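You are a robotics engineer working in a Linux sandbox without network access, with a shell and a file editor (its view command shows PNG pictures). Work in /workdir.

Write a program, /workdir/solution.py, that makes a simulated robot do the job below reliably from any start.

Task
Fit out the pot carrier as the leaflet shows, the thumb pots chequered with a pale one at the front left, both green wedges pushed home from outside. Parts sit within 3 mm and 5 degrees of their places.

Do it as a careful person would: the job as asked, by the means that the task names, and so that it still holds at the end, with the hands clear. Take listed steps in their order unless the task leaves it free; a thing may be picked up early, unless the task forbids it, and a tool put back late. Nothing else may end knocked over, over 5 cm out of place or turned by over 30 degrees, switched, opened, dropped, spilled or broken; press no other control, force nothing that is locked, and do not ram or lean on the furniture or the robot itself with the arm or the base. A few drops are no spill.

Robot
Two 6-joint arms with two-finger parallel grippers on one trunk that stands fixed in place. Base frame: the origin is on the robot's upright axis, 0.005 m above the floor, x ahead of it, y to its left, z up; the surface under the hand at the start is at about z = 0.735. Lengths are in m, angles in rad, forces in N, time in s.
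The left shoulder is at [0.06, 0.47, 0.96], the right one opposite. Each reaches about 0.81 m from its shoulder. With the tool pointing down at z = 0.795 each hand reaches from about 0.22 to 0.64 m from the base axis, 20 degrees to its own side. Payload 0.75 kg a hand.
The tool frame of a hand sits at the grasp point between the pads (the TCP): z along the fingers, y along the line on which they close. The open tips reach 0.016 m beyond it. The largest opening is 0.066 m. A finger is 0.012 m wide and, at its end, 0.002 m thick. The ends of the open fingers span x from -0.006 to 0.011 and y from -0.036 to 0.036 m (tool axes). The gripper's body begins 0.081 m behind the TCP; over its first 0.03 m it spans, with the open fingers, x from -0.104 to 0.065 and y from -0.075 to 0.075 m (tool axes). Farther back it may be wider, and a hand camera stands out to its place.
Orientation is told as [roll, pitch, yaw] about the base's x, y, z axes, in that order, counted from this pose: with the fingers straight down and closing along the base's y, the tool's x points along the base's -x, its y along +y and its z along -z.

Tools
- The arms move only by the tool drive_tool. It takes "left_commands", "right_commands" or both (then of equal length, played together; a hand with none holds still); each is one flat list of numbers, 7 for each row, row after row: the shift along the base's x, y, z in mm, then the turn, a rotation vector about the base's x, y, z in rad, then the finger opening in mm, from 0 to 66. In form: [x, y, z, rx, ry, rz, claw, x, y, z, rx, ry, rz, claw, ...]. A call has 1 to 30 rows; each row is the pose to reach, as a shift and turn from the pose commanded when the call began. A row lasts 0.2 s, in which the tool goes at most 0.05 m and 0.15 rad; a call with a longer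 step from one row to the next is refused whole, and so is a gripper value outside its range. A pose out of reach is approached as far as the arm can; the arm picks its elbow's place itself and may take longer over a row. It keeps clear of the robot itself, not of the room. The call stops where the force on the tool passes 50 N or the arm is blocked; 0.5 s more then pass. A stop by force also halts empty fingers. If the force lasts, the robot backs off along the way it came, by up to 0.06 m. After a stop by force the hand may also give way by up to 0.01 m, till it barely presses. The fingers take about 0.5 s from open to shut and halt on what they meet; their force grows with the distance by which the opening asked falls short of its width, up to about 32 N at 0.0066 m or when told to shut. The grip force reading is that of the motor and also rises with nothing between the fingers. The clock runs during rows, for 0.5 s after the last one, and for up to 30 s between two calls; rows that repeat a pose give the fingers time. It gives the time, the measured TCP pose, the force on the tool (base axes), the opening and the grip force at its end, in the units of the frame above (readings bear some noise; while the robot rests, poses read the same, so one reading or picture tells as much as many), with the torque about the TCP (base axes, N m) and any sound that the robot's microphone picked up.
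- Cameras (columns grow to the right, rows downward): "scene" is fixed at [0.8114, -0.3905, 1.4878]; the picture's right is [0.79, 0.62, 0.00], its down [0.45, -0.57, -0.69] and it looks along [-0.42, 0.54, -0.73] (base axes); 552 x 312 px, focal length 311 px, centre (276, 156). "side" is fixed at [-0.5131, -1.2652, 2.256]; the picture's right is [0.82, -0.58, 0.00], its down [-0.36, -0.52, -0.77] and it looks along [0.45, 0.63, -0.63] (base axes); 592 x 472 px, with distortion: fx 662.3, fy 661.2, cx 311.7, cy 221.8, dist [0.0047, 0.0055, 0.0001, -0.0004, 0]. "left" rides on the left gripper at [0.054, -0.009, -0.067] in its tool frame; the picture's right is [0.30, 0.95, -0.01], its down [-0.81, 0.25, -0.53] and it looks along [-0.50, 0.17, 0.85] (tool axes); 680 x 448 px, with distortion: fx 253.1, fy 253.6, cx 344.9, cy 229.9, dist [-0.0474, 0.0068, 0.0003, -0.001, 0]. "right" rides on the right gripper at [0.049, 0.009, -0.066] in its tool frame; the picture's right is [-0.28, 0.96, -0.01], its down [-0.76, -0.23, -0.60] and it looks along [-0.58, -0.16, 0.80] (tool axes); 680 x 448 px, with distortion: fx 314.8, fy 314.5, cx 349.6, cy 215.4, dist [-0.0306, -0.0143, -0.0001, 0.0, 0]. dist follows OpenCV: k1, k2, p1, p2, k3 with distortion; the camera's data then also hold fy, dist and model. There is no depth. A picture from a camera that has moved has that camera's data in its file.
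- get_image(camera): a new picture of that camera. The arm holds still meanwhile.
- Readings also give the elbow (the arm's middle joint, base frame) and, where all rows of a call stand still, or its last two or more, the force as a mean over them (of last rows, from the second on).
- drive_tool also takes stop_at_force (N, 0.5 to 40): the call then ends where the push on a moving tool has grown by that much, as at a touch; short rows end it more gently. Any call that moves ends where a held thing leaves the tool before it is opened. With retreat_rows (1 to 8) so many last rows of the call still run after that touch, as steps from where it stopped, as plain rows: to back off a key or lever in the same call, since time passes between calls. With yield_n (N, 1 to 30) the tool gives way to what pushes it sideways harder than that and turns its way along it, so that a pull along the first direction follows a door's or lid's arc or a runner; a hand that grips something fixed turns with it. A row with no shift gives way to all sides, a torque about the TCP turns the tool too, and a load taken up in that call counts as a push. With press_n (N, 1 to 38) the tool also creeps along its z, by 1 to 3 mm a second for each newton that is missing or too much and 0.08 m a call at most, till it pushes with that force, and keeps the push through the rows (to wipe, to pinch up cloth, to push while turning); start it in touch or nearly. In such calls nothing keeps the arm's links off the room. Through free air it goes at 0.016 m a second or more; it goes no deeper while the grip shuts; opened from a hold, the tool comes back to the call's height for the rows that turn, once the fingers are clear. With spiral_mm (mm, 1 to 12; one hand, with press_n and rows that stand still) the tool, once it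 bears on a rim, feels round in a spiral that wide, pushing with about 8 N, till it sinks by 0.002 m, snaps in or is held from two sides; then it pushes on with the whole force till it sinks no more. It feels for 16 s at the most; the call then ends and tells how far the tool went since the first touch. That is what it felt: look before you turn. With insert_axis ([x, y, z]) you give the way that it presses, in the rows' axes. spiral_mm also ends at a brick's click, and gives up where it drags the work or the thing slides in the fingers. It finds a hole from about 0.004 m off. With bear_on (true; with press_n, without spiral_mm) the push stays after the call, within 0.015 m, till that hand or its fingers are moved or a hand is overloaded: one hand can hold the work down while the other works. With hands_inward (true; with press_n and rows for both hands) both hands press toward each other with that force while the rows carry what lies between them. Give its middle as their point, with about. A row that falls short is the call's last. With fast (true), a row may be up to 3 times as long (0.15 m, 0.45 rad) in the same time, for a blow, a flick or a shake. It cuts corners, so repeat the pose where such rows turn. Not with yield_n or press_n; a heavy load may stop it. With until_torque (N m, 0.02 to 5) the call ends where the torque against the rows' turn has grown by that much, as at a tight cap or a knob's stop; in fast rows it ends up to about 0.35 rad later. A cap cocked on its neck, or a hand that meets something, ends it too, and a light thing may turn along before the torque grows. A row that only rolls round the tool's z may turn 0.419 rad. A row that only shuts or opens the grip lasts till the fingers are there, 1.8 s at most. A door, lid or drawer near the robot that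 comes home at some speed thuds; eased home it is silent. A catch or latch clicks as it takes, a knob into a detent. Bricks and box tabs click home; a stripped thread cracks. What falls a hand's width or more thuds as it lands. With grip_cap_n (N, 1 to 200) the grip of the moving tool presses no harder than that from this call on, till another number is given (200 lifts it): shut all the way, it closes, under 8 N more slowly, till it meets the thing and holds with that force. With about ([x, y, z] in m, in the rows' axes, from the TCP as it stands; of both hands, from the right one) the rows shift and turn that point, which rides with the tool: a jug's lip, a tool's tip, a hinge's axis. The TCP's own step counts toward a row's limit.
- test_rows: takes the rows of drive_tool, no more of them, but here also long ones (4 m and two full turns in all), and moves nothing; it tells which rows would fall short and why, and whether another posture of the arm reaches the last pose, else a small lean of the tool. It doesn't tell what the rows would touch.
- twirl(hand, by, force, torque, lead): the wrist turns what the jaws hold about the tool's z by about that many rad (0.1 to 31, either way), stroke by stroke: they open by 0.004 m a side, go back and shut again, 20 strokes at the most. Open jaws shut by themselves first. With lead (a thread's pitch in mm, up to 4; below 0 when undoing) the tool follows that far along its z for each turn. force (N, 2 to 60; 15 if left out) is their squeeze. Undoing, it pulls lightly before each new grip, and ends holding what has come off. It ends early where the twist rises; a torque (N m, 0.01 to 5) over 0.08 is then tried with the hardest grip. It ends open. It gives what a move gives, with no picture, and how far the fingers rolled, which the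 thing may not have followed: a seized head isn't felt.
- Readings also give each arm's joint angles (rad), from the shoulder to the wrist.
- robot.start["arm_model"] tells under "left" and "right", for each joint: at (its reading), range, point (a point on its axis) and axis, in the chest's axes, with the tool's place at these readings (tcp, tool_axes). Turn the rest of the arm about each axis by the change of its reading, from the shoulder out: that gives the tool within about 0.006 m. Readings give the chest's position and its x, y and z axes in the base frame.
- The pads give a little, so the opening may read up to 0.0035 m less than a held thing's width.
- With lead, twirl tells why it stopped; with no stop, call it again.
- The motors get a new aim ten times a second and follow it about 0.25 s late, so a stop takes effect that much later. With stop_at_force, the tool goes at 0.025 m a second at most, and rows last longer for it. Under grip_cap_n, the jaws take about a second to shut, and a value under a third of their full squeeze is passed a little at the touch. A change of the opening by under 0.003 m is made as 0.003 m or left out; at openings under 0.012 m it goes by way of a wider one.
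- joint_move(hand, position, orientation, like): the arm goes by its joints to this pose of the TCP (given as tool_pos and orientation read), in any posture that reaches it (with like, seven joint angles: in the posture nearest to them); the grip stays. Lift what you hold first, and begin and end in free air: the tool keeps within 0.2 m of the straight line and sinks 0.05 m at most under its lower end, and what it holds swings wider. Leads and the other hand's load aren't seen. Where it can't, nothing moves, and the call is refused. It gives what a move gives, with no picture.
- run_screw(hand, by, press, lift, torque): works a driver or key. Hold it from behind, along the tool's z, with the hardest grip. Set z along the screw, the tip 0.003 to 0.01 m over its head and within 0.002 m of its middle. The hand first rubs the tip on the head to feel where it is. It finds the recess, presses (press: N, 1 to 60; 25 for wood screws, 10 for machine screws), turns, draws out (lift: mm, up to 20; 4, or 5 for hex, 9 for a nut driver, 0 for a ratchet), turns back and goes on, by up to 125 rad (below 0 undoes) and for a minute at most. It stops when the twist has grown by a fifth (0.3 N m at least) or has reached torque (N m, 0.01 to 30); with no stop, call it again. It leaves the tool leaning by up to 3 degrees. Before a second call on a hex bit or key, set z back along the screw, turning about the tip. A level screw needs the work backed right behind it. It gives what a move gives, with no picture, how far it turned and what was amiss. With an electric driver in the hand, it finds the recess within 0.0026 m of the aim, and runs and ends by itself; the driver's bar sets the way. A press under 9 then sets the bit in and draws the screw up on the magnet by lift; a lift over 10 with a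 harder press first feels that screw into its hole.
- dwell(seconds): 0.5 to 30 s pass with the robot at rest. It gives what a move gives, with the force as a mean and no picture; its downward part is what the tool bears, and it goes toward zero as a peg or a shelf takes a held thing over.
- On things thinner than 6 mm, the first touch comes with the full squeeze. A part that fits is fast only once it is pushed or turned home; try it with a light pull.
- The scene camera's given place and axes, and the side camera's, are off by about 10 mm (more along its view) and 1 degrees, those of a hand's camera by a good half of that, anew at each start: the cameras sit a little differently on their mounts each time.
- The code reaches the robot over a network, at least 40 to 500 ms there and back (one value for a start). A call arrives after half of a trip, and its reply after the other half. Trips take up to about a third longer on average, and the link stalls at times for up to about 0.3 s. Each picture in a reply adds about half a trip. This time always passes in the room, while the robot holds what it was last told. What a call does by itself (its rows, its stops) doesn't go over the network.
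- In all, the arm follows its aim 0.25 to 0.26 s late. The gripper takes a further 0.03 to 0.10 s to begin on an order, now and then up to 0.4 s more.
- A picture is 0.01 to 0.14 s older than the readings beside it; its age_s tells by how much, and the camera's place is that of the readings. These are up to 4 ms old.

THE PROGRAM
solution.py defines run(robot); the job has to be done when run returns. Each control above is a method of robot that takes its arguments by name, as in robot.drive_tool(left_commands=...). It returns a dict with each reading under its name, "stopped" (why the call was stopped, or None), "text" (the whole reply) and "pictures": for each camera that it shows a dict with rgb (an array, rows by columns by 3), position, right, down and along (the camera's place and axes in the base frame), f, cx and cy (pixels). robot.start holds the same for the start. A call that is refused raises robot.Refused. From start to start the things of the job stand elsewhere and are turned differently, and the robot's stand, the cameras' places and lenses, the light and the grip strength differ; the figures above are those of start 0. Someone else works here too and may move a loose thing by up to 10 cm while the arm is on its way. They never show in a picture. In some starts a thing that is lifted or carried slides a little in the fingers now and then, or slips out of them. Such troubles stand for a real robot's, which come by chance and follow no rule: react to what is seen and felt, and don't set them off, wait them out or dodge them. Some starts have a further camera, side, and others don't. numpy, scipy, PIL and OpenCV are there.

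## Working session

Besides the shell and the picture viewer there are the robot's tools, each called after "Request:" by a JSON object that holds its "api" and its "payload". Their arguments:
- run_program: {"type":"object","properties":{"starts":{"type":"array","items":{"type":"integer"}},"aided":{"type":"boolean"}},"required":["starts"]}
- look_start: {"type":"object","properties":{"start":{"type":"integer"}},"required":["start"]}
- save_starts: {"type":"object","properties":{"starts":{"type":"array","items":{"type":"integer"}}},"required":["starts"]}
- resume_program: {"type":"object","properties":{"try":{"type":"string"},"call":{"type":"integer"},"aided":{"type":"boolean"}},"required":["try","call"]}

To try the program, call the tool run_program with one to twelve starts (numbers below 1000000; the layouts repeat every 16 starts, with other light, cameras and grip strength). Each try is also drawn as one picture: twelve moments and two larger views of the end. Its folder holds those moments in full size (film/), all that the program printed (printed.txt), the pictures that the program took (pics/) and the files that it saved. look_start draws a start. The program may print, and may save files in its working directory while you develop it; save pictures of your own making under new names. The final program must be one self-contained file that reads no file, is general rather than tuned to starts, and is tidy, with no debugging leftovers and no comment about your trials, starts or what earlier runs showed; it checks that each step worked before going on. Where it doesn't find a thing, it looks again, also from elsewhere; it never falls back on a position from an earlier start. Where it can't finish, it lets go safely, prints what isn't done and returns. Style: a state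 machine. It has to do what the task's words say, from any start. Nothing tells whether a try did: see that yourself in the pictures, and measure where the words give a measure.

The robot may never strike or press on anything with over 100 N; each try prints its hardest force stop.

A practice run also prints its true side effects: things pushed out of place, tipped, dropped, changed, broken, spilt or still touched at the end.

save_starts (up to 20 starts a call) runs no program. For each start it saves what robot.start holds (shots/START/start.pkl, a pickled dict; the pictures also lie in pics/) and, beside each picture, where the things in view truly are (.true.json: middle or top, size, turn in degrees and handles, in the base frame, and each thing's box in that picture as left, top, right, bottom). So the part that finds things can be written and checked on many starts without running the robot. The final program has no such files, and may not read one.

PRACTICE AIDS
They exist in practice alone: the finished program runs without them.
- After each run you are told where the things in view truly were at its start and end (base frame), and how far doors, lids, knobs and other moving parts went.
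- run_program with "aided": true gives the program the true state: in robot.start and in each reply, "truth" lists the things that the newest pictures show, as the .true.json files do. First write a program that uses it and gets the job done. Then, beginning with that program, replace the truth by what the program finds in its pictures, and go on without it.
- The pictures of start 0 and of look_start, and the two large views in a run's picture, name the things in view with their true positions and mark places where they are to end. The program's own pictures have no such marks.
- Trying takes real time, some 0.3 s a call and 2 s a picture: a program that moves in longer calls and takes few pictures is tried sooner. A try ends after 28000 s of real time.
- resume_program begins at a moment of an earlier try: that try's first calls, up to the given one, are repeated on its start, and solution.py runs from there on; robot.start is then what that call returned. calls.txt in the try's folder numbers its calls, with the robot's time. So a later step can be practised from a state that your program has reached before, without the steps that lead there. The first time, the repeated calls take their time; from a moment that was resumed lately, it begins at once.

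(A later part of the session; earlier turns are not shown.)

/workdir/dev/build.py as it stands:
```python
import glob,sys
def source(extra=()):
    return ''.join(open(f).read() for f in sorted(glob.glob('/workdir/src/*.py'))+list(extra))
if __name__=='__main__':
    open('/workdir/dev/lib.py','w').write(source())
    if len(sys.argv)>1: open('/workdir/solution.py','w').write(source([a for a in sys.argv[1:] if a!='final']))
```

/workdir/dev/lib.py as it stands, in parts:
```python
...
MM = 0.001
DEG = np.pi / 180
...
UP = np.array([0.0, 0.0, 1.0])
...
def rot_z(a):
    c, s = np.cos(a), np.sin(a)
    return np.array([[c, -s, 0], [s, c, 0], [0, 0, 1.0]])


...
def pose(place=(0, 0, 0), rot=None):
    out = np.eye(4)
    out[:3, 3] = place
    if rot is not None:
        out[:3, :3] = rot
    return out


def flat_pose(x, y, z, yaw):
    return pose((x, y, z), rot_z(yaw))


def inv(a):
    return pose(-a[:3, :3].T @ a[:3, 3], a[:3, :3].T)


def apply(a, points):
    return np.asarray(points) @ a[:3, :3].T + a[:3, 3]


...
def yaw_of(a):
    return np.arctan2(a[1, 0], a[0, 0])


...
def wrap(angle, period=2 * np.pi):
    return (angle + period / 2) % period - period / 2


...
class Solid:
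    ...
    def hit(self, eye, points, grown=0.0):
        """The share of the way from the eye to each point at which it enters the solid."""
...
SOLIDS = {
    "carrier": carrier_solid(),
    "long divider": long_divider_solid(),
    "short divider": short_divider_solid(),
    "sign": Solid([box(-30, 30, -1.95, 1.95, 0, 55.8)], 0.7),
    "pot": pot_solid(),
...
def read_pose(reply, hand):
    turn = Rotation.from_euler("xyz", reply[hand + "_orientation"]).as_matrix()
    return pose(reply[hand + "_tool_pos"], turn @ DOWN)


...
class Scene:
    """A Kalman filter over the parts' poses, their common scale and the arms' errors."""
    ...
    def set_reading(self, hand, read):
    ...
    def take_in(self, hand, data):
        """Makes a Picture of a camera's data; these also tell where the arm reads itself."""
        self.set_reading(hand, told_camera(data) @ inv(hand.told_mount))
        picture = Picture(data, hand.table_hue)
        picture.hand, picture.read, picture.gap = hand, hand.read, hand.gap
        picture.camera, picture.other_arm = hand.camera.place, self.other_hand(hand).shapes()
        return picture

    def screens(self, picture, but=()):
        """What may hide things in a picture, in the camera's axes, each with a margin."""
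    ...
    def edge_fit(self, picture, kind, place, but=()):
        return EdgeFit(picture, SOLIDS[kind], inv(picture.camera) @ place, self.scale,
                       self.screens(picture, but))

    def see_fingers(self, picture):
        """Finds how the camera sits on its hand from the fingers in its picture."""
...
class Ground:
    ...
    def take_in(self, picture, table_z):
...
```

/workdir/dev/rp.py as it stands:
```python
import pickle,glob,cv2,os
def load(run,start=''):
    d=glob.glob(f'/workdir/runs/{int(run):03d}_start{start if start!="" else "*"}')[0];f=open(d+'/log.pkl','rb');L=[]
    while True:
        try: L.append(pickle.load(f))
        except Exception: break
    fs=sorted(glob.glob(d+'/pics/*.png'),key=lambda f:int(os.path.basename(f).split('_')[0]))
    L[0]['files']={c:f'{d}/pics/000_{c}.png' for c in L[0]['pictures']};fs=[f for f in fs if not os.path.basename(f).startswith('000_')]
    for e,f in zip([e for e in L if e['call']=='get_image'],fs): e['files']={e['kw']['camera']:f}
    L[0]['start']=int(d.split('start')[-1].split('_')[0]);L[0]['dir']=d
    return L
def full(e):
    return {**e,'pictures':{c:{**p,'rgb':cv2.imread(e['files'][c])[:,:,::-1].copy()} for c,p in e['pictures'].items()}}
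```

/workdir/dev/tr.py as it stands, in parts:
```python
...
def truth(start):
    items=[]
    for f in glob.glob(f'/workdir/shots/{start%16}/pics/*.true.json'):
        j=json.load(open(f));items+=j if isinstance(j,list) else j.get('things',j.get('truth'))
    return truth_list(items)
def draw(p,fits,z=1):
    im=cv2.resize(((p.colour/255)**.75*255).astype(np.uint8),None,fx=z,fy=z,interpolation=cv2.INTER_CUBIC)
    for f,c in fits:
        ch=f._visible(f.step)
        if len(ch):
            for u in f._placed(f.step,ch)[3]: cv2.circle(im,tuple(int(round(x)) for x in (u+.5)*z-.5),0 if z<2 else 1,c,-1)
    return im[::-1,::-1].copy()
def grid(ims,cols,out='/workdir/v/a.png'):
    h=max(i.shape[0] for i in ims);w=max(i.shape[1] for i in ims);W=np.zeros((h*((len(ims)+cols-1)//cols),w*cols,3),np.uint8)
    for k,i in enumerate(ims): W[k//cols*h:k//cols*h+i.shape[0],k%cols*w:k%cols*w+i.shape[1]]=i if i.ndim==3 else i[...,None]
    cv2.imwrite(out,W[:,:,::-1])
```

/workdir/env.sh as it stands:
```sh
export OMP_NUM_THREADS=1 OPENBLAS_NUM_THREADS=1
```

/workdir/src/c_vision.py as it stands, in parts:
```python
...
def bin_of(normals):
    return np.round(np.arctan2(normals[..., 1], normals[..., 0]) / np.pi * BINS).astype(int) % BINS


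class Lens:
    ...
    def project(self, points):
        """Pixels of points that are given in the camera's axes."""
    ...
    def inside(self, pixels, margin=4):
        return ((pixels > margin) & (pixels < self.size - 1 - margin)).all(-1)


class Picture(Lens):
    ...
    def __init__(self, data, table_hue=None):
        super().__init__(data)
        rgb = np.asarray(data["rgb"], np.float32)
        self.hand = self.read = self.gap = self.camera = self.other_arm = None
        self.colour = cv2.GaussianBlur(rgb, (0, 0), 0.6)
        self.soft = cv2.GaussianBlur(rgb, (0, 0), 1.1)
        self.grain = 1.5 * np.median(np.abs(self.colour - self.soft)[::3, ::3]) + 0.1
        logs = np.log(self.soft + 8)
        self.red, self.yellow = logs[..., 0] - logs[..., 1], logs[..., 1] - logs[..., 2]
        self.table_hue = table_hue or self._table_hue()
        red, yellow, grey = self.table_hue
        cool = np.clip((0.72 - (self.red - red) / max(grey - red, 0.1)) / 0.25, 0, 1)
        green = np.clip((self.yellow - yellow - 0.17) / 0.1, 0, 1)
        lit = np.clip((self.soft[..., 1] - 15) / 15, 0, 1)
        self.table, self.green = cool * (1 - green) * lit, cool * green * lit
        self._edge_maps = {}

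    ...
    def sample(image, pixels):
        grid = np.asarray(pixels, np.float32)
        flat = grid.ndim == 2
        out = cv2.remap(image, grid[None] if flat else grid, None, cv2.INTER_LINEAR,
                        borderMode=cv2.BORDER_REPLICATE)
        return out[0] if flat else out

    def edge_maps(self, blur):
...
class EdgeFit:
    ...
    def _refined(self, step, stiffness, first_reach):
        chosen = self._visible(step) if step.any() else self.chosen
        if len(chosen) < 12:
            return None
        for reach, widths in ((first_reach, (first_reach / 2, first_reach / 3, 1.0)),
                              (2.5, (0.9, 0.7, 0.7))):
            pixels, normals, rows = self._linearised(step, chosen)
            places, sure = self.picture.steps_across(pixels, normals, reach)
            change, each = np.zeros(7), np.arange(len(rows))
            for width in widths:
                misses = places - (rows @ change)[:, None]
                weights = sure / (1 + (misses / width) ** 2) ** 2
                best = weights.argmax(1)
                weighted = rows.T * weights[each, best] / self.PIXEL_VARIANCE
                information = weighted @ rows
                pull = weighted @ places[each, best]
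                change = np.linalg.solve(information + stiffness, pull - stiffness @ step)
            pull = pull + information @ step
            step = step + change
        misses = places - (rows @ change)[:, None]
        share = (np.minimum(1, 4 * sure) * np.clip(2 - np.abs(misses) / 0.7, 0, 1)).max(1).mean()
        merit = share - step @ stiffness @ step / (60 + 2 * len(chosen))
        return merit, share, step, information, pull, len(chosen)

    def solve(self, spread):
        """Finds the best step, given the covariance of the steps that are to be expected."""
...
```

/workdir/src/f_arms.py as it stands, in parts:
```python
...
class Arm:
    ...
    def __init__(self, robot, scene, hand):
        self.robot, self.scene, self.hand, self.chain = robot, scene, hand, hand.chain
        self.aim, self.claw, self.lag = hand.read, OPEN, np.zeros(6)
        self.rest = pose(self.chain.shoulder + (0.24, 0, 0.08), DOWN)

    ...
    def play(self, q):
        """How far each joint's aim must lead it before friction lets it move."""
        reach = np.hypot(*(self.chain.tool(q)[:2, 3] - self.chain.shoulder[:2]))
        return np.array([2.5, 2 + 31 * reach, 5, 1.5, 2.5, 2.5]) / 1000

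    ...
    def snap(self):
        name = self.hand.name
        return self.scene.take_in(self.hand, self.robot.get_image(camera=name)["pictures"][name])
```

View /workdir/runs/007_start4/film.png

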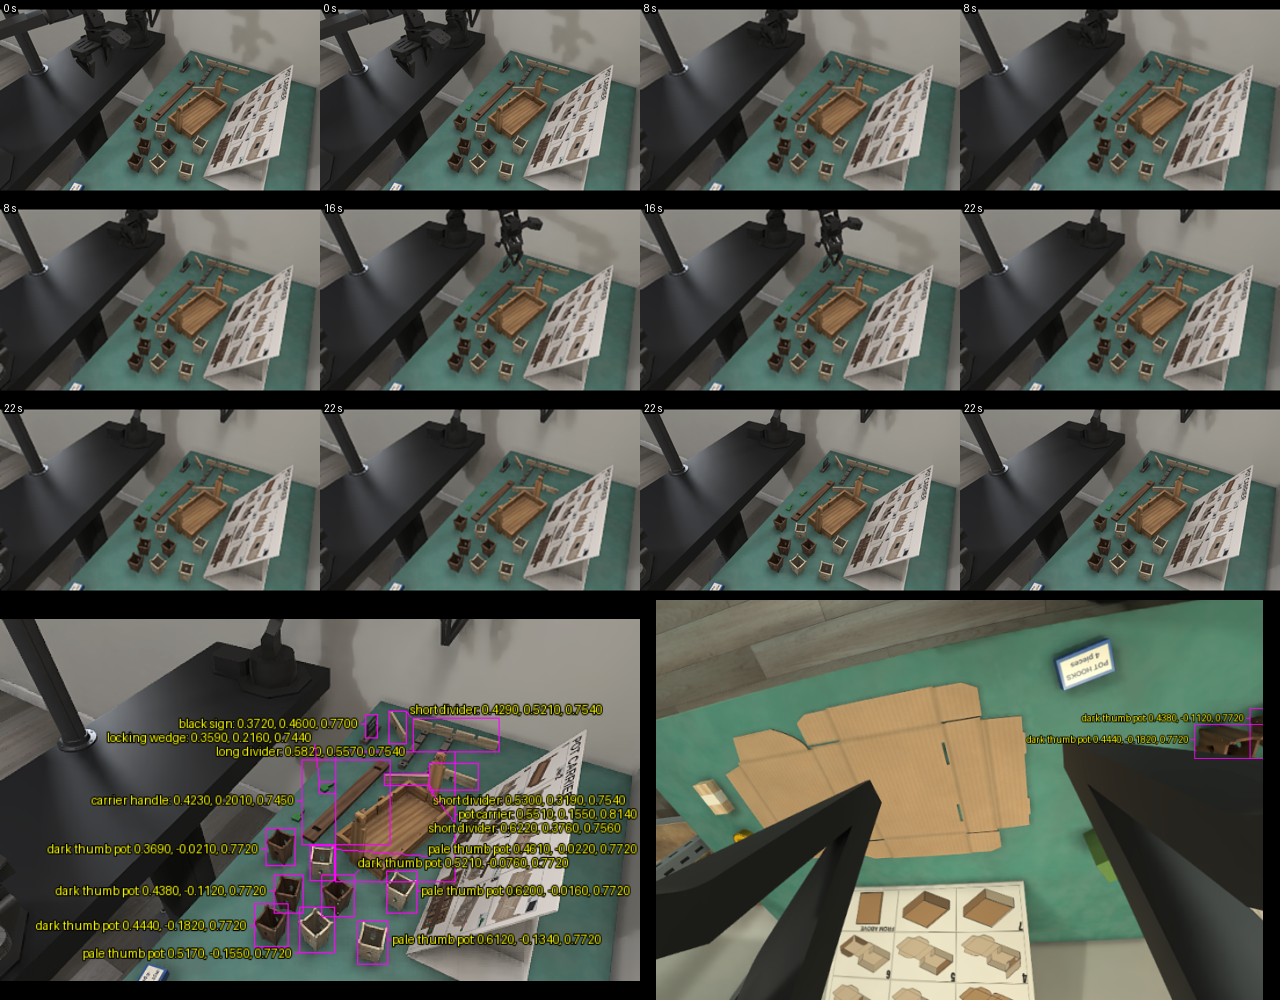

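```bash
cd /workdir && . env.sh
python3 - <<'E'
s=open('src/f_arms.py').read()
s=s.replace("[2.5, 2 + 31 * reach, 5, 1.5, 2.5, 2.5]","[2.3, 1 + 27 * reach, 4, 1.2, 2, 2]")
s=s.replace("self.chain.shoulder + (0.24, 0, 0.08)","self.chain.shoulder * (1, 0.85, 1) + (0.24, 0, 0.08)")
open('src/f_arms.py','w').write(s)
s=open('src/c_vision.py').read()
s=s.replace('''        self.table, self.green = cool * (1 - green) * lit, cool * green * lit
''','''        self.table = cool * (1 - green) * lit
        level = self.soft.max(2) / np.median(self.soft[::4, ::4, 1][self.table[::4, ::4] >= 0])
        self.stuff = {"green": cool * green * lit, "black": np.clip((0.9 - level) / 0.2, 0, 1) * (1 - self.table),
                      "wood": np.clip((self.red - grey + 0.5 * (self.yellow - yellow) - 0.08) / 0.08, 0, 1)}
''')
s=s.replace('''        share = (np.minimum(1, 4 * sure) * np.clip(2 - np.abs(misses) / 0.7, 0, 1)).max(1).mean()
''','''        met = (np.minimum(1, 4 * sure) * np.clip(2 - np.abs(misses) / 0.7, 0, 1)).max(1)
        ways = np.abs(self.solid.along[chosen]).argmax(1)
        share = np.average(met, weights=(np.bincount(ways)[ways] + 8.0) ** -0.6)
''')
open('src/c_vision.py','w').write(s)
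E
cat > src/e_search.py <<'E'


# ---------------------------------------------------------------- finding parts on the table

STUFF = {"sign": "black", "wedge": "green"}


def covered(picture, shapes):
    """Which pixels these shapes, given in the camera's axes, cover."""
    mask = np.zeros(picture.size[::-1], np.uint8)
    for shape in shapes:
        for piece in shape.solid.pieces:
            points = apply(shape.place, piece * shape.scale)
            points = np.linspace(points[:, None], points, 5).reshape(-1, 3)
            points = points[points[:, 2] > 0.3 * np.linalg.norm(points, axis=1)]
            if len(points) > 2:
                outline = cv2.convexHull(np.round(picture.project(points)).astype(np.int32))
                cv2.fillConvexPoly(mask, outline, 1)
    return cv2.dilate(mask, np.ones((5, 5))) > 0


class Search:
    """Looks through pictures for a kind of part, at every spot and turn on the table."""

    def __init__(self, scene, pictures, kind, rest, blur):
        self.scene, self.pictures, self.kind, self.blur = scene, pictures, kind, blur
        self.solid, self.cell = SOLIDS[kind], 1.3 * blur * MM
        corners = self.solid.corners @ rest.T * scene.scale
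        middle = (corners.min(0) + corners.max(0)) / 2
        self.lying = pose((-middle[0], -middle[1], -corners[:, 2].min()), rest)
        self.radius = np.linalg.norm((corners - middle)[:, :2], axis=1).max()
        self._choose_edges()

    def _choose_edges(self):
        """Takes points on the edges that show from most sides, and points just within."""
        solid = self.solid
        eyes = [rot_z(a) @ (0.2, 0, 0.35) for a in np.arange(8) * np.pi / 4 + 0.3]
        lifted = solid.points + solid.outward * 0.1 * MM
        shown = np.mean([solid.hit(eye, lifted) > 1 for eye in apply(inv(self.lying), eyes)], 0)
        chosen = np.flatnonzero((shown > 0.6) & ~solid.hollow)
        ways = np.abs(solid.along[chosen]).argmax(1)
        chosen = chosen[np.argsort(solid.rank[chosen] * np.bincount(ways)[ways] ** 0.3)[:240]]
        chosen = np.random.default_rng(0).permutation(chosen)[:60]
        points = solid.points[chosen] * self.scene.scale
        self.points = apply(self.lying, points)
        self.ahead = apply(self.lying, points + solid.along[chosen] * MM)
        self.within = apply(self.lying, points - solid.outward[chosen] * 2.7 * MM)[:24]

    def _filled(self, spots, height):
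        """Whether the pictures leave room for the part's colour at this height over each spot."""
        points = np.dstack([spots, np.full(spots.shape[:2], self.scene.table_z + height)])
        votes = np.zeros(spots.shape[:2])
        for picture in self.pictures:
            pixels = picture.pixels(points)
            stuff = cv2.dilate(picture.stuff[STUFF.get(self.kind, "wood")], np.ones((5, 5)))
            vote = np.where(picture.explained, 0, 3 * stuff - 2).astype(np.float32)
            near = np.linalg.norm(points - picture.camera[:3, 3], axis=2) < 0.6
            votes += picture.sample(vote, pixels) * picture.inside(pixels) * near
        return np.sign(np.round(votes))

    def _roomy_places(self, period):
        """Rows of x, y and turn at which the part would lie within its colour."""
        spots = np.stack(np.mgrid[0.15:0.85:self.cell, -0.42:0.72:self.cell], -1)
        levels, level_of = np.unique(np.round(self.within[:, 2] / 0.006), return_inverse=True)
        rim = int(self.radius / self.cell) + 2
        filled = np.array([np.pad(self._filled(spots, self.within[level_of == k, 2].mean()), rim)
                           for k in range(len(levels))], np.int8)
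        rows, columns = spots.shape[:2]
        places, fills = [], []
        for yaw in np.arange(0, period, min(1.2 * self.cell / self.radius, 0.14)):
            cells = np.round((self.within @ rot_z(yaw).T)[:, :2] / self.cell).astype(int) + rim
            fill = sum(filled[k, i:i + rows, j:j + columns] for k, (i, j) in zip(level_of, cells))
            roomy = fill > 0.55 * len(cells)
            places.append(np.c_[spots[roomy], np.full(roomy.sum(), yaw)])
            fills.append(fill[roomy])
        return np.concatenate(places)[np.argsort(-np.concatenate(fills), kind="stable")[:150000]]

    def _edge_scores(self, places, count):
        turns = Rotation.from_rotvec(places[:, 2:] * UP).as_matrix().transpose(0, 2, 1)
        feet = np.c_[places[:, :2], np.full(len(places), self.scene.table_z)]
        total, weight = np.zeros(len(places)), np.zeros(len(places))
        for picture in self.pictures:
            near = (picture.inside(picture.pixels(feet), -20)
                    & (np.linalg.norm(feet - picture.camera[:3, 3], axis=1) < 0.55))
            axes = (turns[near] @ picture.camera[:3, :3]).astype(np.float32)
            origins = apply(inv(picture.camera), feet[near]).astype(np.float32)[:, None]
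            pixels, ahead = (picture.project(p[:count].astype(np.float32) @ axes + origins)
                             for p in (self.points, self.ahead))
            column, row = np.clip(pixels + 0.5, 0, picture.size - 1).astype(int).transpose(2, 0, 1)
            shown = picture.inside(pixels) & ~picture.explained[row, column]
            bins = bin_of((ahead - pixels)[..., ::-1] * (-1, 1))
            total[near] += (picture.edge_maps(self.blur / 2)[bins, row, column] * shown).sum(1)
            weight[near] += shown.sum(1)
        return total / (weight + 0.6 * count)

    def best(self, number, period):
        """The likeliest poses, no two of them alike."""
        places = self._roomy_places(period)
        for count, kept in ((16, 6000), (60, 2000)):
            if len(places):
                scores = self._edge_scores(places, count)
                places = places[np.argsort(-scores)[:min(kept, (scores > 0.1).sum())]]
        found = []
        while len(places) and len(found) < number:
            x, y, yaw = places[0]
            found.append(flat_pose(x, y, self.scene.table_z, yaw) @ self.lying)
            apart = (np.hypot(places[:, 0] - x, places[:, 1] - y)
                     + self.radius * np.abs(wrap(places[:, 2] - yaw, period)))
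            places = places[apart > 5 * self.cell]
        return found
E
cat > dev/t_car.py <<'E'
from tr import *
import rp
SETS=[(6,s) for s in (1,2,3)]+[(7,s) for s in range(4,16)]
def pictures(run,s):
    L=rp.load(run,s);st=rp.full(L[0]);sc=Scene(st);P=[]
    for n,h in sc.hands.items():
        p=sc.take_in(h,st['pictures'][n]);sc.see_fingers(p);h.table_hue=p.table_hue;P.append(p)
    for e in L[1:]:
        if e['call']=='get_image': n=e['kw']['camera'];P.append(sc.take_in(sc.hands[n],rp.full(e)['pictures'][n]))
        elif e['n']<30:
            for n,h in sc.hands.items(): sc.set_reading(h,read_pose(e,n))
    return sc,P
if __name__=='__main__':
  ims=[]
  for run,s in SETS:
    sc,P=pictures(run,s);T=[t for t in truth(s)[0] if t[0]=='carrier'][0][1];t=time.time();out=''
    for p in P[2:5]:
        p.explained=covered(p,[x for x,_ in sc.screens(p)])
        F=[]
        for pl in Search(sc,[p],'carrier',np.eye(3),6).best(3,np.pi):
            f=sc.edge_fit(p,'carrier',pl).solve(np.diag(np.r_[8e-3,8e-3,10e-3,.04,.04,.04,.02]**2));F.append((f.share,f.count,pl,f))
        out+=' | '+' '.join('%.2f/%d:%.0f,%.0f'%(a,c,np.linalg.norm((pl-T)[:2,3])*1000,wrap(yaw_of(pl)-yaw_of(T),np.pi)/DEG) for a,c,pl,f in F)
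    print(s,'%.1f'%(time.time()-t),out)
    p=P[min(6,len(P)-1)];m=np.dstack([p.stuff['wood'],p.stuff['green']+.4*p.table,p.stuff['black']]);ims.append(cv2.resize(np.hstack([draw(p,[]),(m[::-1,::-1].clip(0,1)*255).astype(np.uint8)]),None,fx=.42,fy=.42,interpolation=3))
  grid(ims,3)
E
python3 dev/build.py; python3 dev/t_car.py
```

```text
1 1.1  | 0.45/420:37,20 0.84/420:22,-7 0.34/420:101,83 | 0.19/420:91,-10 0.23/420:95,72 0.22/420:108,20 | 0.85/420:17,-3 0.40/420:37,5 0.21/420:46,35
2 0.9  | 0.86/420:4,-6 0.85/420:8,5 0.43/420:25,-13 | 0.36/420:101,88 0.24/420:125,77 0.23/420:130,-88 | 0.85/420:20,-2 0.60/420:31,9 0.85/420:13,2
3 0.8  | 0.92/420:10,2 0.90/420:11,-10 0.60/420:16,-17 | 0.27/420:353,28 0.30/420:330,-6 0.35/420:233,5 | 0.87/420:6,-2 0.83/420:25,9 0.86/420:17,-10
4 1.0  | 0.78/420:16,0 0.58/420:20,11 0.69/420:35,-11 | 0.79/420:11,0 0.36/420:130,-11 0.40/420:141,0 | 0.83/420:11,0 0.31/420:112,-52 0.30/420:89,-45
5 1.1  | 0.85/406:26,-7 0.90/402:23,4 0.55/420:46,15 | 0.83/420:8,4 0.83/420:30,0 0.26/420:99,83 | 0.88/420:2,0 0.89/420:16,12 0.29/420:86,-90
6 1.1  | 0.85/420:17,-4 0.83/420:18,7 0.52/420:18,-15 | 0.33/420:320,-30 0.37/420:360,-23 0.42/420:378,-30 | 0.88/420:8,3 0.87/420:8,-8 0.28/420:34,15
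7 0.8  | 0.86/420:18,-7 0.66/420:5,-18 0.86/420:23,-3 | 0.80/420:16,-10 0.28/420:234,-37 0.80/420:5,1 | 
8 1.1  | 0.83/420:24,-6 0.83/420:17,5 0.83/420:8,-2 | 0.29/420:77,-2 0.26/420:140,-6 0.32/420:42,2 | 0.82/420:17,-2 0.28/420:168,-73 0.27/420:187,35
9 1.1  | 0.59/420:14,10 0.47/420:37,18 0.87/420:13,3 | 0.83/420:16,-1 0.79/420:40,6 0.40/420:72,3 | 0.23/420:114,63
10 1.1  | 0.83/420:21,-5 0.82/420:11,6 0.60/420:13,-16 | 0.90/420:6,2 0.40/420:52,2 0.40/378:208,85 | 0.83/420:27,-1 0.82/420:23,-9 0.28/420:214,89
11 1.2  | 0.46/420:303,-19 0.36/420:201,68 0.84/420:23,-11 | 0.90/420:6,0 0.91/420:23,-7 0.90/420:18,-11 | 0.85/420:14,0 0.84/420:20,-4 0.25/420:77,-79
12 1.2  | 0.88/420:10,-6 0.88/420:14,1 0.53/420:15,9 | 0.86/420:2,-3 0.35/420:304,65 0.26/420:159,-63 | 0.82/420:25,-3 0.34/420:45,-18 0.25/420:205,80
13 1.1  | 0.87/420:5,-0 0.88/420:13,11 0.88/420:13,-11 | 0.88/420:13,-0 0.39/420:307,-41 0.36/420:275,-45 | 0.84/420:20,-0 0.84/420:24,-11 0.83/420:17,-4
14 1.1  | 0.92/420:21,1 0.49/420:17,12 0.36/420:138,80 | 0.90/420:22,-3 0.90/420:11,9 0.38/420:36,-14 | 0.38/420:311,9 0.45/420:322,-6 0.85/420:22,-3
15 1.1  | 0.90/420:16,4 0.90/420:27,-7 0.40/420:190,86 | 0.77/420:7,0 0.23/420:17,15 0.23/420:80,83 | 0.41/420:291,-7 0.37/420:319,34 0.39/420:286,-90
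```

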